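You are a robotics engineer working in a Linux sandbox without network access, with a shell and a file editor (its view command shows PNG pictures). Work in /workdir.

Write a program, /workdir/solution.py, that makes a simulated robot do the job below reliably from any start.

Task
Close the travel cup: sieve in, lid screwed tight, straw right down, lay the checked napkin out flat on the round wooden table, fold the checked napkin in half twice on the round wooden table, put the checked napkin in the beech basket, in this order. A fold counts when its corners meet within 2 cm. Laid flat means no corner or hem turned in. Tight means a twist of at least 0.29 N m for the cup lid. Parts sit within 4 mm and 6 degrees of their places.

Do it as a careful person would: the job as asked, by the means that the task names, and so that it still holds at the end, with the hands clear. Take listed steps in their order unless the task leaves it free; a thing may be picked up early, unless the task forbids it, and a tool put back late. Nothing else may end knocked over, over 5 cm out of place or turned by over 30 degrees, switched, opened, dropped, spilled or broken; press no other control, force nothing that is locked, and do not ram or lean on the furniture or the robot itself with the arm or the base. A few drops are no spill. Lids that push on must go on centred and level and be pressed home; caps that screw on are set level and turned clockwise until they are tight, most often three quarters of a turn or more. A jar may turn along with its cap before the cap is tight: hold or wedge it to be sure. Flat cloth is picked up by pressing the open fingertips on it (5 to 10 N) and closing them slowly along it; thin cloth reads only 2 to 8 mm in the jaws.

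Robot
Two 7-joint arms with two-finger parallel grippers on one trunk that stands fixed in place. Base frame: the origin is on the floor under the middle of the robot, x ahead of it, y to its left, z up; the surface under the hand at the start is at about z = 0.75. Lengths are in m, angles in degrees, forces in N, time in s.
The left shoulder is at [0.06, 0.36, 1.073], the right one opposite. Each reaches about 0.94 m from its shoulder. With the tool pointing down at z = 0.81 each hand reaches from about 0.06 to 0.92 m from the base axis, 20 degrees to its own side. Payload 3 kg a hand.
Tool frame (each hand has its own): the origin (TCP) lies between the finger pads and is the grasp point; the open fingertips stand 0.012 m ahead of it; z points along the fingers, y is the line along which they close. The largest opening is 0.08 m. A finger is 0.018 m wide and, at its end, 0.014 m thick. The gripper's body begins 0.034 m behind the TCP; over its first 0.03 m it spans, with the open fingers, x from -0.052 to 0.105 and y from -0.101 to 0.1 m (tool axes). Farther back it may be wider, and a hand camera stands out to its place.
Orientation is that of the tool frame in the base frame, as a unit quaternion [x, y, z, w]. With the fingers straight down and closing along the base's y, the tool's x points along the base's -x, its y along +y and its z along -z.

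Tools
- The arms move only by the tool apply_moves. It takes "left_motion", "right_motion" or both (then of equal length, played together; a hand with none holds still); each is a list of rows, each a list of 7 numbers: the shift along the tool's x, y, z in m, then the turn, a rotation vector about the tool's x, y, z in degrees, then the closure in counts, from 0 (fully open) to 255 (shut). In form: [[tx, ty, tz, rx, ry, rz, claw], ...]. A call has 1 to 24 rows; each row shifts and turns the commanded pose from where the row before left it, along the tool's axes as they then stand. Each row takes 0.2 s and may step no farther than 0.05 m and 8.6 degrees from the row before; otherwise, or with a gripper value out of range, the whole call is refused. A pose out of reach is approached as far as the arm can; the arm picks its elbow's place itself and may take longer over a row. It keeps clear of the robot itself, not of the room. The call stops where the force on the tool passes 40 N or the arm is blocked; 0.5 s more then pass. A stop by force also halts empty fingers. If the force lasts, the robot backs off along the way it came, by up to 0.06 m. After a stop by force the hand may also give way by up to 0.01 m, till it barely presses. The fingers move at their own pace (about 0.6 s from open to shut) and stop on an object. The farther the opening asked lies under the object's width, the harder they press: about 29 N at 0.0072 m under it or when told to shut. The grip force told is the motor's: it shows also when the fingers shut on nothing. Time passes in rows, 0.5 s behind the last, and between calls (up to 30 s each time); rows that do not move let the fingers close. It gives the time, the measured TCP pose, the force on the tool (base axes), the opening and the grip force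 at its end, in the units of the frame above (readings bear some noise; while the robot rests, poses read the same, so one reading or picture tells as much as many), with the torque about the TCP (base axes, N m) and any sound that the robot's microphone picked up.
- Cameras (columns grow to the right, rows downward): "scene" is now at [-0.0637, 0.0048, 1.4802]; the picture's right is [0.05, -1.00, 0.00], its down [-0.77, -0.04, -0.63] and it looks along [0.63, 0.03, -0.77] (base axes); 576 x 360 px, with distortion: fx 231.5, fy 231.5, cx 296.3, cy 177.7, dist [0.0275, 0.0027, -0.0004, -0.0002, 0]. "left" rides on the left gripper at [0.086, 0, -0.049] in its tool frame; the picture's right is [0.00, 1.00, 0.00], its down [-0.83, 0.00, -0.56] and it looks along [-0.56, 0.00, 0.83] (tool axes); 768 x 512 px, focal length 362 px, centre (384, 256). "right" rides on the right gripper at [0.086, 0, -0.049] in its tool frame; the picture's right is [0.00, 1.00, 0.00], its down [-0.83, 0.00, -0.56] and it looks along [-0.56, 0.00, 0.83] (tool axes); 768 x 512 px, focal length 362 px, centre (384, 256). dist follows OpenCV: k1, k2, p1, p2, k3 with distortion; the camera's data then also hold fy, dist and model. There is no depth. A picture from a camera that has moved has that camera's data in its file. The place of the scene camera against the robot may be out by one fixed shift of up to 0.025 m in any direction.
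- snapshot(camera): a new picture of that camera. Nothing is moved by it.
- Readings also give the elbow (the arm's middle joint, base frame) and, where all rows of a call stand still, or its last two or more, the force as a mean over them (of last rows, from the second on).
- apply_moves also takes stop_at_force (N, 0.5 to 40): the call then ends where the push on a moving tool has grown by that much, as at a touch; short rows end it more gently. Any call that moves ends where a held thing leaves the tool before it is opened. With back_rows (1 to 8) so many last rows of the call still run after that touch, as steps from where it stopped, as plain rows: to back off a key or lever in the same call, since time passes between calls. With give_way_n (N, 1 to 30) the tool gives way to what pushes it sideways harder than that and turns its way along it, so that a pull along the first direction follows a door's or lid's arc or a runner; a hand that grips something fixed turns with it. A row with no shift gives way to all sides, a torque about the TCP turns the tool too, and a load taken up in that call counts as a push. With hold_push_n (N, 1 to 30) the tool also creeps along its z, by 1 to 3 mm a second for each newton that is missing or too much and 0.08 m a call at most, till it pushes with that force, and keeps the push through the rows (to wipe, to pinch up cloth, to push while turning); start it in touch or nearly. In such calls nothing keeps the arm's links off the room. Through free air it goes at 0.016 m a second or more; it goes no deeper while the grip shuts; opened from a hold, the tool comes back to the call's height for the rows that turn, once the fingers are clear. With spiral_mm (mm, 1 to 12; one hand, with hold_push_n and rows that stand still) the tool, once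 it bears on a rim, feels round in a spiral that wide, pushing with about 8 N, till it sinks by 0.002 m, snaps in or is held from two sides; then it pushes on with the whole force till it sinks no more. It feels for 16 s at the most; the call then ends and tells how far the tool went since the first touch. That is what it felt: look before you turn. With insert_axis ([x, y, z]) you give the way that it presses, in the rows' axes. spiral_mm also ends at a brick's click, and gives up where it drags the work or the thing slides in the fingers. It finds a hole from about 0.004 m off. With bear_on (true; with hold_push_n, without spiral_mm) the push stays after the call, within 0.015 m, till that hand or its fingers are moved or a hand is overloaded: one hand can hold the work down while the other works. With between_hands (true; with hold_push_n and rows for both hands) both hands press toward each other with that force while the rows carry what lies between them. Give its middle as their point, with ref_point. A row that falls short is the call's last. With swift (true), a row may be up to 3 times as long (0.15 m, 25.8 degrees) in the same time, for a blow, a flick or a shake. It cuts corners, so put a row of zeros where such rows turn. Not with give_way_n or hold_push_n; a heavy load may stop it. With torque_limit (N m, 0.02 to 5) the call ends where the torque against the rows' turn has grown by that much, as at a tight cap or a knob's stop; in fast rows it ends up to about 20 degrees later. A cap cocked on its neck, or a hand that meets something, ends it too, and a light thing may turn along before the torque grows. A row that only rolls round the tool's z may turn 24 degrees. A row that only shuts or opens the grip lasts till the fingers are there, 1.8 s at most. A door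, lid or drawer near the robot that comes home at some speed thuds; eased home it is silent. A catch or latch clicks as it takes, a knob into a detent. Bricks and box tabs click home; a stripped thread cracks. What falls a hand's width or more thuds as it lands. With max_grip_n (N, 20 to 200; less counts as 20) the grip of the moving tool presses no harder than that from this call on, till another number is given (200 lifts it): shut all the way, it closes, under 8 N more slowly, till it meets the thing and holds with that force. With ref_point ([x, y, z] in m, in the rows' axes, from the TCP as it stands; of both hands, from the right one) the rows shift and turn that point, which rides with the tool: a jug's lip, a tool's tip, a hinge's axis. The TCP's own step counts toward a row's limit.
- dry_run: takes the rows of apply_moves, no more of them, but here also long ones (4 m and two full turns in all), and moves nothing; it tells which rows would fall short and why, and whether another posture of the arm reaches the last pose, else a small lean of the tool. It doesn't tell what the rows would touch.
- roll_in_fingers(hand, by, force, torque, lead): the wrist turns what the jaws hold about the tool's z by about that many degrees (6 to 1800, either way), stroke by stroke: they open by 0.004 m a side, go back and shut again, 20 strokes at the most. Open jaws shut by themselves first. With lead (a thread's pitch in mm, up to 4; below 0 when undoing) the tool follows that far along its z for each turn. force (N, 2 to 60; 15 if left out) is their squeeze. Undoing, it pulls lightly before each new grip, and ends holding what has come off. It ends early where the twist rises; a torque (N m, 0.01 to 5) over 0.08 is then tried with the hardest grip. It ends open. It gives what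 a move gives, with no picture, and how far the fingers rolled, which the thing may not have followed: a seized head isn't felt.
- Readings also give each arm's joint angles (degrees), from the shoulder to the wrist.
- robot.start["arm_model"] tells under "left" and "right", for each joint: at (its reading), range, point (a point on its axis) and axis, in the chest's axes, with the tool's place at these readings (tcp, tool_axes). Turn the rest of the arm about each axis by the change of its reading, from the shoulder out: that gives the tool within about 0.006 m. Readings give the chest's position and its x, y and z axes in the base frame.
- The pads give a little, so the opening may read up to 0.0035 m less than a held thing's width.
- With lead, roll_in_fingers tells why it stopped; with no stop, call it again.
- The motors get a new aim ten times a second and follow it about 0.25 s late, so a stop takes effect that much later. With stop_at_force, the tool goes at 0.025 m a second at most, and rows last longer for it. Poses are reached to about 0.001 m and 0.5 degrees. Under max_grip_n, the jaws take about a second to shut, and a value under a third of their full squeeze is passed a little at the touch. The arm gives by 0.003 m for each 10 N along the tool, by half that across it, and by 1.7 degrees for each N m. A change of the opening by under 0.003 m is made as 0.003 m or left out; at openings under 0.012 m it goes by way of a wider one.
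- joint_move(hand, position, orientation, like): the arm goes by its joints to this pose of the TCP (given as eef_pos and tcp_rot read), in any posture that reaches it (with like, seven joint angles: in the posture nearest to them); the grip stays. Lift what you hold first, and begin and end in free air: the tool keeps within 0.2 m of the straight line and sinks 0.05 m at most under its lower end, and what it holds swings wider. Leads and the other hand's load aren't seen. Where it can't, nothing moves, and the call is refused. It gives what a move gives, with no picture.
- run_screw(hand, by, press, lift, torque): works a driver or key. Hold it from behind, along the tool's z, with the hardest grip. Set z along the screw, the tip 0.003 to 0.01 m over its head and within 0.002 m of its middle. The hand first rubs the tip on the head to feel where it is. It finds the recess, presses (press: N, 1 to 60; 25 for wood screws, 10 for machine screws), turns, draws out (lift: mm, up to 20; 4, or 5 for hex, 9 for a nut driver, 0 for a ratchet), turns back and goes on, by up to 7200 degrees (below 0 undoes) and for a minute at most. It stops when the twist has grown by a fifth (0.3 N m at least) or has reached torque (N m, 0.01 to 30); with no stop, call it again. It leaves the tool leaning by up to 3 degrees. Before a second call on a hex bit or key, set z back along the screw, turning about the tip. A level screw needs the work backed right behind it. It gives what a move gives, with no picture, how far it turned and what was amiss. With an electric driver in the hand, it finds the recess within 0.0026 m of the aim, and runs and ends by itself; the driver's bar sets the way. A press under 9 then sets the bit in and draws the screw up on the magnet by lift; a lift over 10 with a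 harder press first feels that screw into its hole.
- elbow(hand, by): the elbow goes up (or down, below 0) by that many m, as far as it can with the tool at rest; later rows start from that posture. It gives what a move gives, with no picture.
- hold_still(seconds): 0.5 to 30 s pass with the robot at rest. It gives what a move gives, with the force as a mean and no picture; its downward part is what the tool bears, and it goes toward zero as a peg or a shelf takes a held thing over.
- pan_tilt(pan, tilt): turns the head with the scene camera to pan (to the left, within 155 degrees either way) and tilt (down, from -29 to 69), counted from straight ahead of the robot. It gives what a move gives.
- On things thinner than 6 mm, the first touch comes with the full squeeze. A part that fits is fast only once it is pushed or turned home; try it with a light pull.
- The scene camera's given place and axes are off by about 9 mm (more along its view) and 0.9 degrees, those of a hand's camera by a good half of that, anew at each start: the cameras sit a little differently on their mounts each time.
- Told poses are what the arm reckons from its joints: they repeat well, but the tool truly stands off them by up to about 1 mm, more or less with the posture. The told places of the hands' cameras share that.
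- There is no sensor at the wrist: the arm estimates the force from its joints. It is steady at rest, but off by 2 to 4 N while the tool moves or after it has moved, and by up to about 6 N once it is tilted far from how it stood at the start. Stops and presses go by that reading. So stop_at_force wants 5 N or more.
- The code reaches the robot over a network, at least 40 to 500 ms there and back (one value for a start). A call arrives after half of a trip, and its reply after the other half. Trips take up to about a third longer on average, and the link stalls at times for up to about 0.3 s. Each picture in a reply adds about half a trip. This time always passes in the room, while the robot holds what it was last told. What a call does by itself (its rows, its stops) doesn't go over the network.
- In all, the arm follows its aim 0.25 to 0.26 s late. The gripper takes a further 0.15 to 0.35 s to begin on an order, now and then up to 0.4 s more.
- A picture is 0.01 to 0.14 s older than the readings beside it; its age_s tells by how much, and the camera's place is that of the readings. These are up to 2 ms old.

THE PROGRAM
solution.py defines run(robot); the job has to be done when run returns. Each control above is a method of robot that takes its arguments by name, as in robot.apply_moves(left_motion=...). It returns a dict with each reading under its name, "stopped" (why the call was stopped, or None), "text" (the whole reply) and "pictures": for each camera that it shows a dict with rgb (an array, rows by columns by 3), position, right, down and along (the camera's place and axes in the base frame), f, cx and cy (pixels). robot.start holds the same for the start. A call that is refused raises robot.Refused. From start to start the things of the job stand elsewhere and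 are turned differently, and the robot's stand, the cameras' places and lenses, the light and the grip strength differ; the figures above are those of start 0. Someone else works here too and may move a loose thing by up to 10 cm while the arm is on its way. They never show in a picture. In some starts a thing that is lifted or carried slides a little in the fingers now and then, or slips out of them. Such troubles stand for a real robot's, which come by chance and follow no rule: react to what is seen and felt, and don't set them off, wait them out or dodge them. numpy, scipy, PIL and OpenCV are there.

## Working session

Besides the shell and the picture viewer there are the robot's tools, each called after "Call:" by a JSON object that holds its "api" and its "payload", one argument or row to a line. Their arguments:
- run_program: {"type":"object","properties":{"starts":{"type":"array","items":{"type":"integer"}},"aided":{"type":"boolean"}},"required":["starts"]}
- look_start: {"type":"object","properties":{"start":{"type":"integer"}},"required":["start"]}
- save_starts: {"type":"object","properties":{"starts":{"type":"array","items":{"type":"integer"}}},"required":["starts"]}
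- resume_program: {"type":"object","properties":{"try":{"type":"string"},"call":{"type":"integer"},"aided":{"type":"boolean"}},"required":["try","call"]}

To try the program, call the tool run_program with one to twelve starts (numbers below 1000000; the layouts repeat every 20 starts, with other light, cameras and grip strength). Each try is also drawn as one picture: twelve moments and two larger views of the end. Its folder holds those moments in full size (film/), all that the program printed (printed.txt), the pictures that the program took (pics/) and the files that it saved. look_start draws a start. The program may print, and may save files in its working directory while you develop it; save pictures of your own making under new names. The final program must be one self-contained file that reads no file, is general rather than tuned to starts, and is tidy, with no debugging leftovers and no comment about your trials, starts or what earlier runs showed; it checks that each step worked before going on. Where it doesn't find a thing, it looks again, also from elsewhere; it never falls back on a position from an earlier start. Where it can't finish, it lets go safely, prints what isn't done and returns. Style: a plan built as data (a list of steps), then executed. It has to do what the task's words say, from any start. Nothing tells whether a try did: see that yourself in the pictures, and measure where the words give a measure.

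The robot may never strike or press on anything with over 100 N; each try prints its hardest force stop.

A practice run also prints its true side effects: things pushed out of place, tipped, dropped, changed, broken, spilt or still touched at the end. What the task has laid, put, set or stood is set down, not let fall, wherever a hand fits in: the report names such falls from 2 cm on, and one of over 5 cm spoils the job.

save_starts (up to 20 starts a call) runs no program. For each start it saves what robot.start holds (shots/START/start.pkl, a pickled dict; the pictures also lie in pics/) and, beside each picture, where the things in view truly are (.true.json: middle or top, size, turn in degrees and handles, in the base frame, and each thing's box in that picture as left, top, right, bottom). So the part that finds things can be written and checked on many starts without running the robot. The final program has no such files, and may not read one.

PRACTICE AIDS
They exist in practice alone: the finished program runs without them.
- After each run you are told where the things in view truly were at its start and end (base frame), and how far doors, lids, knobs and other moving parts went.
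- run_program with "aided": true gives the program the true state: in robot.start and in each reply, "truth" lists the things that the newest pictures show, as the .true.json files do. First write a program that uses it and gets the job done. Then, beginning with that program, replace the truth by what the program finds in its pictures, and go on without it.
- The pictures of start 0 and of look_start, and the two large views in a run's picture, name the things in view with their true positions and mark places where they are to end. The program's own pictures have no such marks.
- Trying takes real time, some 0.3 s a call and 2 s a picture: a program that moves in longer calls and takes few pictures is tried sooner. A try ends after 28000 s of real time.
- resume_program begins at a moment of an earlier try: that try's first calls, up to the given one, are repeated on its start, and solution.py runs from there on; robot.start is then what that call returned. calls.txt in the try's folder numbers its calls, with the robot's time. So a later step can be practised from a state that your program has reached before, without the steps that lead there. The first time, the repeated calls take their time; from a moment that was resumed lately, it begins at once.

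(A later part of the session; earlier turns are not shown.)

```bash
cd /workdir; ls; ls runs | tail -30; wc -l tools/*.py tmp/e9.py tmp/e10.py
```

```text
__pycache__
pics
runs
shots
solution.py
start0
tmp
tools
006_start14
006_start16
006_start2
006_start3
006_start4
006_start6
006_start8
006_start9
007_start0
007_start2
007_start3
007_start6
008_start0
008_start2
008_start3
008_start6
009_start0
009_start1
009_start15
009_start2
010_start0
010_start1
010_start14
010_start15
010_start2
010_start3
010_start4
010_start5
010_start6
010_start8
  152 tools/base0.py
  111 tools/base1.py
   38 tools/cloth1.py
   17 tools/kin.py
   17 tools/montage.py
   13 tools/sh.py
   28 tools/vis.py
   74 tmp/e9.py
  125 tmp/e10.py
  575 total
```

```bash
cd /workdir; cat tools/base1.py; cat tools/cloth1.py; cat tmp/e10.py
```

```text
import time, builtins, re
import numpy as np, cv2
from scipy import ndimage as ndi
from scipy.spatial.transform import Rotation as Rot
def log(*a):
    with open('log.txt','a') as f: builtins.print(*a,file=f)
np.set_printoptions(precision=4,suppress=True,linewidth=170)
MID={'left':100.,'right':240.}
def wrap(a,mid=0,per=360): return (a-mid+per/2)%per-per/2+mid
def u(a): return np.array([np.cos(np.radians(a)),np.sin(np.radians(a)),0])
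def heading(v): return np.degrees(np.arctan2(v[1],v[0]))
def claw(w): return int(round(255*(1-w/0.08)))
Z=np.array([0,0,1.])
def frame(az,lean=(0,0)):
    """camera side toward az; fingers lean from straight down toward the horizontal vector lean (degrees)"""
    return Rot.from_rotvec([lean[1],-lean[0],0],degrees=True).as_matrix()@np.stack([u(az),u(az-90),-Z],1)
def angles(R,h):
    z=R[:,2]; n=np.hypot(z[0],z[1]); lean=z[:2]/max(n,1e-9)*np.degrees(np.arctan2(n,-z[2]))
    return wrap(heading(Rot.from_rotvec([-lean[1],lean[0],0],degrees=True).apply(R[:,0])),MID[h]),lean
class Bot:
    def __init__(s,robot):
        s.r=robot; s.last=robot.start
        s.aim={h:np.r_[s.seen(h),robot.start[h+'_width'] if robot.start[h+'_grasp_force']<3 else 0] for h in MID}
    def pos(s,h): return np.array(s.last[h+'_eef_pos'])
    def rot(s,h): return Rot.from_quat(s.last[h+'_tcp_rot']).as_matrix()
    def width(s,h): return s.last[h+'_width']
    def seen(s,h):
        az,lean=angles(s.rot(h),h); return np.r_[s.pos(h),az,lean]
    def target(s,h,a,w):
        a=a.copy()
        if 'p' in w: a[:len(w['p'])]=w['p']
        if 'z' in w: a[2]=w['z']
        if 'd' in w: a[:3]+=w['d']
        if 'az' in w: a[3]=wrap(w['az'],MID[h])
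        if 'turn' in w: a[3]+=w['turn']
        if 'lean' in w: a[4:6]=np.array(w['lean'])[:2]
        if 'w' in w: a[6]=w['w']
        return a
    def move(s,ways,step=0.04,turn=8,**kw):
        path={h:[s.aim[h]] for h in ways}
        for k in range(max(map(len,ways.values()))):
            ws={h:ways[h][k] if k<len(ways[h]) else {} for h in ways}
            to={h:s.target(h,path[h][-1],ws[h]) for h in ways}
            n=1
            for h in ways:
                d=to[h]-path[h][-1]; n=max(n,ws[h].get('n',1),np.linalg.norm(d[:3])/step,(abs(d[3])+np.linalg.norm(d[4:6]))/turn)
            n=int(np.ceil(n-1e-6))
            for h in ways: path[h]+=list(np.linspace(path[h][-1],to[h],n+1)[1:])
        def row(a,c):
            R=frame(a[3],a[4:6])
            return [*map(float,R.T@(c[:3]-a[:3])),*map(float,Rot.from_matrix(R.T@frame(c[3],c[4:6])).as_rotvec(degrees=True)),claw(c[6])]
        for i in range(0,len(path[h])-1,24):
            part={h:path[h][i:i+25] for h in ways}
            s.last=s.r.apply_moves(**{h+'_motion':list(map(row,p,p[1:])) for h,p in part.items()},**kw)
            stop=s.last['stopped']
            for h,p in part.items():
                now=s.seen(h); aim=p[-1].copy()
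                if stop:
                    k=min(int(re.search(r'row (\d+)',stop).group(1)),len(p)-1) if re.search(r'row (\d+)',stop) else len(p)-1
                    aim=p[k].copy(); d=(p[k]-p[k-1])[:3]
                    if "row's line" in stop and d@d>0: aim+=(p[k]-p[k-1])*np.r_[np.ones(6),0]*((now[:3]-aim[:3])@d)/(d@d)
                    else: aim[:6]=now
                elif 'hold_push_n' in kw: aim[:3]+=frame(aim[3],aim[4:6])[:,2]*((now[:3]-aim[:3])@frame(aim[3],aim[4:6])[:,2]+0.0003*kw['hold_push_n'])
                elif np.linalg.norm(s.last[h+'_force'])<5:
                    if np.abs(now[:3]-aim[:3]).max()>0.0016: aim[:3]=now[:3]
                    if np.abs(now[3:]-aim[3:6]).max()>1: aim[3:6]=now[3:]
                s.aim[h]=aim
            if stop: break
        for h in ways: s.show(h,path[h][-1])
        return stop
    def go(s,h,*way,**kw): return s.move({h:way},**kw)
    def swing(s,h,w,like=None):
        a=s.target(h,s.aim[h],w)
        s.last=s.r.joint_move(hand=h,position=list(map(float,a[:3])),orientation=list(map(float,Rot.from_matrix(frame(a[3],a[4:6])).as_quat())),**({'like':like} if like else {}))
        s.aim[h][:6]=a[:6]; s.show(h,a)
    def show(s,h,to=None):
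        L=s.last; a=s.seen(h); e='' if to is None else f"e={np.round((a-to[:6])[:3]*1000,1).tolist()}{np.round((a-to[:6])[3:6],1).tolist()}"
        extra=[l for l in L['text'].split('\n') if not l.startswith(('left','right','time','chest','head','truth','stopped'))]
        log(f"t={L['time']:.1f} {h[0]} {np.round(a[:3],4).tolist()} az={a[3]:.0f} {e} F={L[h+'_force']} T={L[h+'_ft_torque'][2]} w={L[h+'_width']} g={L[h+'_grasp_force']} q={[round(x) for x in L[h+'_joint angles']]} {(L['stopped'] or '').split('; the commanded')[0][:200]} {str(extra)[:400] if extra else ''}".replace(', ',','))
SHOULDER={'left':np.array([0.06,0.36,1.073]),'right':np.array([0.06,-0.36,1.073])}
def spare_reach(h,p,R):
    d=p-0.207*R[:,2]-SHOULDER[h]; along=d@R[:,2]
    return 0.719-np.hypot(along,np.sqrt(d@d-along**2)-0.088)
def hand_boxes(w):
    y=w/2
    return np.array([[-.031,.031,-.102,.102,-.11,-.034],[-.053,0,-.019,.019,-.085,-.043],[.068,.106,-.016,.016,-.075,-.034],[0,.08,-.008,.008,-.10,-.05],
      [-.046,.046,-.02,.02,-.3,-.1],[-.036,.036,-.036,.036,-.3,-.1],[-.02,.02,-.046,.046,-.3,-.1],[-.01,.01,y,y+.015,-.01,.012],[-.01,.01,-y-.015,-y,-.01,.012],[-.012,.012,y,y+.026,-.034,-.008],[-.012,.012,-y-.026,-y,-.034,-.008]])
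def clearance(points,p,R,w):
    q=((points-p)@R)[:,None,:]; B=hand_boxes(w)
    return np.linalg.norm(np.maximum(np.maximum(B[:,0::2]-q,q-B[:,1::2]),0),axis=2).min()
def post(xy,r,z0,z1):
    return np.array([[*(xy[:2]+r*u(a)[:2]),z] for a in range(0,360,20 if r>0.01 else 90) for z in np.arange(z1,z0,-0.01)])
def best_grasp(h,p,w,points,rise,like=240):
    best=None
    for tilt in (0,4,-4,8,-8,12,-12,18,-18,25,-25):
        for az in np.arange(MID[h]-135,MID[h]+136,5):
            lean=tilt*u(az)[:2]; R=frame(az,lean)
            if min(spare_reach(h,p+d*Z,R) for d in (0,rise))<0.004: continue
            c=min(clearance(points,p+d*Z,R,w) for d in np.arange(0,0.2,0.02))
            score=min(c,0.014)-0.0008*abs(tilt)-1e-5*abs(az-like)
            if best is None or score>best[0]: best=score,c,az,lean
        if best and best[1]>0.006 and tilt<=0: break
    return best[1:]
def look(target,dist,az,lean=(0,0),row=0):
    """tool place whose camera has target at dist, row degrees above the middle of its picture"""
    R=frame(az,lean); a=np.radians(34.2-row)
    return dict(p=np.array(target)-R@(np.array([0.086,0,-0.049])+dist*np.array([-np.sin(a),0,np.cos(a)])),az=az,lean=lean)
def truth(r,name):
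    for x in r.get('truth',[]):
        if x['name']==name: return x
IDS={0.5548: 0, 0.4359: 1, 0.5278: 2, 0.5493: 3, 0.6294: 4, 0.6533: 5, 0.5137: 6, 0.5022: 7, 0.591: 8, 0.509: 9, 0.5123: 10, 0.4705: 11, 0.6115: 12, 0.5555: 13, 0.5399: 14, 0.5135: 15, 0.5473: 16, 0.5563: 17, 0.5921: 18, 0.606: 19}
def project(c,P):
    D=np.asarray(P,float)-c['position']; z=D@c['along']; x=D@c['right']/z; y=D@c['down']/z
    return np.stack([c['cx']+c['f']*x,c['cy']+c['f']*y],-1)
def cloth(c,O,res=0.001):
    x0,y0=O[0]+0.3,O[1]-0.7
    X,Y=np.meshgrid(x0+res*np.arange(550),y0+res*np.arange(650),indexing='ij')
    P=np.stack([X,Y,np.full_like(X,0.751)],-1); uv=project(c,P).astype(np.float32)-0.5
    uv[((P-c['position'])@c['along'])<0.01]=-9
    im=cv2.remap(cv2.GaussianBlur(c['rgb'].astype(np.float32),(0,0),0.8),uv[...,0],uv[...,1],cv2.INTER_LINEAR)+2
    R,G,B=im.transpose(2,0,1); t=(2*G-R-B)/(R+G+B)
    green=cv2.morphologyEx(((G>1.15*R)&(G>1.2*B)).astype(np.uint8),cv2.MORPH_OPEN,np.ones((3,3)))
    dist=cv2.distanceTransform(1-green,cv2.DIST_L2,5)
    ring=(dist>18)&(dist<40)&(R>5)
    m=(t>np.median(t[ring])+0.06)&(dist<16)
    lab,n=ndi.label(ndi.binary_fill_holes(m)); k=1+np.argmax(ndi.sum(green,lab,range(1,n+1)))
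    ct=max(cv2.findContours((lab==k).astype(np.uint8),cv2.RETR_EXTERNAL,cv2.CHAIN_APPROX_NONE)[0],key=len)[:,0,::-1]*res+[x0,y0]
    s=np.r_[0,np.cumsum(np.linalg.norm(np.diff(ndi.gaussian_filter1d(ct,1.5,axis=0,mode='wrap'),axis=0),axis=1))]; ss=np.arange(0,s[-1],0.001)
    return np.stack([np.interp(ss,s,ct[:,i]) for i in (0,1)],1)
def corners(ct):
    a=np.roll(ct,15,0)-ct; b=np.roll(ct,-15,0)-ct
    sg=np.sign(np.sum(ct[:,0]*np.roll(ct[:,1],-1)-ct[:,1]*np.roll(ct[:,0],-1)))
    ang=np.degrees(np.arctan2(sg*(b[:,0]*a[:,1]-b[:,1]*a[:,0]),(a*b).sum(1)))%360
    out=[]
    for i in np.nonzero((ang==ndi.minimum_filter1d(ang,31,mode='wrap'))&(ang<145))[0]:
        L=[]
        for sgn in(-1,1):
            p=ct[(i+sgn*np.arange(4,30))%len(ct)]; m=p.mean(0); U,S,Vt=np.linalg.svd(p-m,full_matrices=False)
            L.append((m,Vt[0]*np.sign(Vt[0]@(m-ct[i])),S[1]/np.sqrt(len(p))))
        k=np.linalg.lstsq(np.stack([L[0][1],-L[1][1]],1),L[1][0]-L[0][0],rcond=None)[0]; tip=L[0][0]+k[0]*L[0][1]
        d=L[0][1]+L[1][1]
        out.append(dict(tip=tip,az=np.degrees(np.arctan2(d[1],d[0])),angle=np.degrees(np.arccos(L[0][1]@L[1][1])),gap=np.linalg.norm(ct-tip,axis=1).min(),res=max(L[0][2],L[1][2])))
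    return out

def reaching(h,p,az,lean=(0,0),spare=0.008):
    out=(p-SHOULDER[h])[:2]; out/=np.linalg.norm(out)
    ts=np.arange(0,66,1.); sp=np.array([spare_reach(h,p,frame(az,lean+t*out)) for t in ts])
    t=ts[np.argmax(sp>=spare)] if sp.max()>=spare else ts[np.argmax(sp)]
    return dict(p=p,az=az,lean=lean+t*out)
# variant: layout, (e, w, closing), release, fold2, basket
V={0:('A',(0.006,0.03,'steps'),0,'std',1),2:('A',(0.006,0.03,'slow'),1,'lay',1),4:('A',(-0.003,0.03,'slow'),2,'std',0),
   3:('B',(0.006,0.03,'steps'),0,'two',1),6:('B',(0.006,0.03,'slow'),1,'two',0),8:('B',(0.006,0.022,'one'),2,'two',2),14:('B',(0.008,0.04,'steps'),1,'two',1),
   5:('B',(0.006,0.03,'one'),2,'two',1),15:('B',(0.003,0.026,'slow'),0,'two',0),1:('B',(0.006,0.036,'slow'),2,'two',1)}
def run(robot):
    b=Bot(robot); LR=('left','right'); SG={'left':1,'right':-1}
    lay,(E,W,mode),rel,f2,bk=V[IDS[robot.start['left_eef_pos'][0]]]
    O=np.array(truth(robot.start,'round wooden table')['top'])-[0.833,-0.381,0.75]
    say=lambda *a: builtins.print(*a,end='; ')
    def at(*p): return O+np.array(p)
    def mm(v): return np.round(np.array(v)*1000).astype(int).tolist()
    def nap(cam='scene'):
        r=robot.snapshot(camera=cam); x=truth(r,'checked napkin')
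        if x is None: return nap()
        T=np.array(x['own_corners']); log('NAP',cam,mm(T-O),x['lies_open'],x['top_z'],mm(np.array(x['corners'])-O)); return T,x,r['pictures'][cam]
    S=0.012
    def grab(h,c,phi,side,need=0.0005,e=None,w=None,az=None):
        e=E if e is None else e; w=w or W
        az=phi+90*(side or SG[h]) if az is None else az
        for k in range(3):
            p=c+(e+w/2)*u(phi)-side*S*u(phi+90); p[2]=0.762
            b.go(h,dict(p=p+0.07*Z,az=az,lean=(0,0),w=w),dict(p=p+0.012*Z))
            b.go(h,dict(p=p-0.008*Z),step=0.004,stop_at_force=5); z=b.pos(h)[2]
            if z>0.776: say('high',z); raise StopIteration
            if mode=='steps': b.go(h,dict(n=2),dict(w=0.013,n=int((w-0.013)/0.004)),dict(w=0),dict(n=2),hold_push_n=7,max_grip_n=200)
            else: b.go(h,dict(n=2),dict(w=0),dict(n=2),hold_push_n=7,max_grip_n=20 if mode=='slow' else 200)
            b.go(h,dict(z=0.78))
            say(h[0],b.width(h),b.last[h+'_grasp_force']); robot.snapshot(camera=h)
            if b.width(h)>need: return
            b.go(h,dict(z=0.79,w=w)); w+=0.005; e+=0.003
        raise StopIteration
    OFF=E+W-0.006      # hem to jaws, along the cloth
    def release(hs,phi):
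        if rel==0: way=[dict(z=0.780),dict(w=W+0.01),dict(n=1)]
        if rel==1: way=[dict(z=0.770),dict(d=0.004*u(phi)-0.005*Z),dict(w=W+0.02,n=3),dict(n=1)]
        if rel==2: way=[dict(z=0.770),dict(w=W),dict(d=-0.02*u(phi)-0.003*Z)]
        b.move({h:way+[dict(z=0.80)] for h in hs},step=0.01)
    def pair(c,z,phi,half,spread=0):
        return {h:reaching(h,np.r_[(c+SG[h]*half*u(phi+90))[:2],z],phi+90*SG[h],-SG[h]*spread*u(phi+90)[:2]) for h in LR}
    def fly(keys,step=0.025,spread=0):
        # keys: (centre, z, phi, half)
        K=np.array([np.r_[c[:2],z,phi,half] for c,z,phi,half in keys]); pts=[K[0]]
        for a,c in zip(K,K[1:]): pts+=list(np.linspace(a,c,2+int((np.linalg.norm((c-a)[:3])+abs(c[3]-a[3])*0.003)/step))[1:])
        ps=[pair(np.r_[k[:2],0],k[2],k[3],k[4],spread) for k in pts]
        stop=b.move({h:[p[h] for p in ps] for h in LR},step=step*1.5)
        if stop: say(stop[:80]); raise StopIteration
        for h in LR:
            d=np.linalg.norm(b.pos(h)-ps[-1][h]['p'])
            if d>0.005: say('short',h[0],round(d,3))
    view=look(at(0.56,-0.37,0.75),0.36,180,24*u(180)[:2],8)
    def clear():
        b.move({h:[dict(d=0.12*Z,w=0.08)] for h in LR})
        b.move({'left':[dict(p=at(0.36,0.03,1.0),lean=(0,0))],'right':[dict(z=1.0),view]})
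    def layfold(c,phi,half,L,spread,pairs):
        # c: middle of the hem when done
        top=0.762+L
        c0=(b.pos('left')+b.pos('right'))/2; phi0=heading(b.pos('left')-b.pos('right'))-90
        fly([(c0,0.80,phi0,half),(c0+0.04*u(phi0),0.90,phi0,half),(c0+0.06*u(phi0),top+0.025,phi0,half)],spread=spread); nap()
        fly([(c0+0.06*u(phi0),top+0.025,phi0,half),(c-0.01*u(phi),top+0.02,phi,half)],spread=spread); b.move({h:[dict(n=4)] for h in LR}); nap()
        fly([(c-0.01*u(phi),top+0.02,phi,half),(c+0.005*u(phi),top-0.015,phi,half),(c+0.06*u(phi),top-0.06,phi,half),(c+0.185*u(phi),top-0.17,phi,half)],0.02,spread)
        nap('left'); T,_,_=nap('right')
        if pairs: return T
        return T
    try:
        b.move({'left':[dict(p=at(0.40,0.05,1.0),az=100)],'right':[dict(p=at(0.46,-0.35,0.95),az=240)]})
        grab('right',at(0.457,-0.339,0.75),-30,1,az=240)
        b.go('right',dict(p=at(0.46,-0.33,0.80)),dict(p=at(0.455,-0.25,0.80),turn=20),dict(p=at(0.455,-0.22,0.785)),step=0.02)
        release(['right'],-10)
        b.go('right',dict(z=0.95,w=0.08),view)
        T,x,pic=nap('right'); cs=corners(cloth(pic,O)); a=[min(cs,key=lambda k:np.linalg.norm(k['tip']-p[:2]))['az'] for p in T]; log('dirs',a)
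        b.move({'left':[dict(p=at(0.42,-0.2,0.98),az=90)],'right':[dict(p=at(0.47,-0.55,0.92),az=270,lean=(0,0))]})
        grab('left',T[3],a[3]+45,1); grab('right',T[2],a[2]-45,-1)
        g=0.165-S-0.004; Y=-0.367; L=0.33-OFF
        X=0.735
        while spare_reach('left',at(X,Y+g,1.09),frame(90,reaching('left',at(X,Y+g,1.09),90)['lean']))<0.003: X-=0.005
        fly([(at(0.46,Y,0),0.84,0,g-0.012),(at(0.48,Y,0),1.13,0,g),(at(X,Y,0),1.09,0,g)],0.03); nap()
        fly([(at(X,Y,0),1.09,0,g),(at(X-0.003,Y,0),1.055,0,g),(at(0.60,Y,0),0.965,0,g),(at(0.50,Y,0),0.865,0,g),(at(0.445,Y,0),0.80,0,g),(at(0.43,Y,0),0.78,0,g)]); nap('left'); nap('right')
        release(LR,0); clear()
        T,x,_=nap('right'); say('FLAT',x['lies_open'],mm(T-O))
        if x['lies_open']<0.88: return
        phi=heading(T[3]-T[2])-90
        b.move({'left':[dict(p=at(0.42,-0.2,0.98),az=90)],'right':[dict(p=at(0.42,-0.53,0.92),az=270,lean=(0,0))]})
        grab('left',T[3],phi,1); grab('right',T[2],phi,-1)
        phi,c=(0,at(0.41,Y,0)) if lay=='A' else (70,at(0.40,-0.335,0)+0.165*u(-20))
        T=layfold(c,phi,g,L,0,None)
        c1=(T[0]+T[1])/2; phi1=heading(T[0]-T[1])-90; say('hem',mm(c1-c)[:2],round(phi1-phi),mm(np.linalg.norm(T[0]-T[1])))
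        fly([(c+0.185*u(phi),0.762+L-0.17,phi,g),(c1+0.10*u(phi1),0.855,phi1,g),(c1+(OFF+0.01)*u(phi1),0.795,phi1,g),(c1+(OFF-0.005)*u(phi1),0.782,phi1,g)],0.02); nap('left'); nap('right')
        release(LR,phi1); clear()
        T,x,_=nap('right'); say('FOLD1',mm(T[3]-T[0]),mm(T[2]-T[1]))
        NL=(T[0]+T[3])/2; NR=(T[1]+T[2])/2; phi=heading(NL-NR)-90
        if f2=='two':
            g=0.165/2-S-0.002; FL=NL+0.162*u(phi)
            b.move({'left':[dict(p=at(0.42,-0.12,0.98),az=phi)],'right':[dict(p=at(0.40,-0.45,0.92),az=phi+180,lean=(0,0))]})
            grab('left',FL,phi-90,1,0.002); b.go('left',dict(lean=20*u(phi+180),z=0.79))
            grab('right',NL,phi-90,-1,0.002)
            c=at(0.39,-0.352,0); T=layfold(c,0,g,L,12,None)
            c1=(T[1]+T[2])/2; say('hem2',mm(c1-c+0.0825*u(90))[:2]); c1=c1+0.081*u(90)
            fly([(c+0.185*u(0),0.762+L-0.17,0,g),(c1+0.10*u(0),0.857,0,g),(c1+(OFF+0.01)*u(0),0.797,0,g),(c1+(OFF-0.005)*u(0),0.784,0,g)],0.02,12); nap('left'); nap('right')
            release(LR,0); clear(); stack=-1
        else:
            m=NR+0.081*u(phi); to=NL+0.081*u(phi); d=u(phi+90)
            b.go('right',dict(p=m+0.2*Z,az=phi+180,lean=(0,0)))
            grab('right',m,phi+90,0,0.002,az=phi+180)
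            def P(s,z): return dict(p=np.r_[(m+s*d)[:2],z])
            if f2=='std':
                b.go('right',P(0.05,0.82),P(0.12,0.87),step=0.02); nap('right'); b.go('right',P(0.18,0.875),P(0.25,0.83),step=0.02); nap('right'); b.go('right',P(0.29,0.795),P(0.315,0.78),step=0.02); nap('right'); release(['right'],phi-90)
            else:
                b.go('right',P(0.05,0.9),P(0.1,0.762+L+0.02),P(0.05,0.762+L+0.02),dict(n=4),step=0.025); nap(); b.go('right',P(0.06,0.762+L-0.015),P(0.235,0.762+L-0.17),step=0.02); nap('right')
                b.go('right',P(0.15,0.855),P(0.06+OFF,0.795),P(0.045+OFF,0.782),step=0.02); nap('right'); release(['right'],phi+90)
            b.go('right',dict(z=0.95,w=0.08),view)
        T,x,_=nap('right'); say('FOLD2',mm(T-T.mean(0)))
        if f2!='two': return
        K=T.mean(0)
        if bk==0:
            grab('right',K+0.005*u(45),45,0,0.004,e=0.012,w=0.04,az=315); hang=0.19
            b.go('right',dict(p=K+0.05*u(45)+0.25*Z),dict(p=at(0.73,-0.575,1.0)),dict(n=4),step=0.025); nap()
            b.go('right',dict(p=at(0.725,-0.58,0.767+hang-0.01)),dict(p=at(0.60,-0.705,0.80)),dict(p=at(0.595,-0.71,0.785)),step=0.02)
        else:
            m=K+0.081*u(90)+(0.16 if bk==1 else 0.11)*u(0)
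            grab('right',m,180,0,0.004,e=0.004,w=0.04 if bk==1 else 0.06,az=270); hang=0.13 if bk==1 else 0.06
            b.go('right',dict(p=m+0.04*u(180)+0.22*Z),dict(p=at(0.57,-0.656,0.96)),dict(n=4),step=0.025); nap()
            b.go('right',dict(p=at(0.57 if bk==1 else 0.61,-0.656,0.767+hang)),dict(p=at(0.695 if bk==1 else 0.66,-0.656,0.795)),dict(z=0.785),step=0.02)
        nap('right'); b.go('right',dict(w=0.05),dict(n=1),dict(z=0.85)); b.go('right',look(at(0.65,-0.656,0.75),0.3,180,24*u(180)[:2],8))
        T,x,_=nap('right'); say('BASKET',mm(T-T.mean(0)))
    except StopIteration: say('gave up')
```

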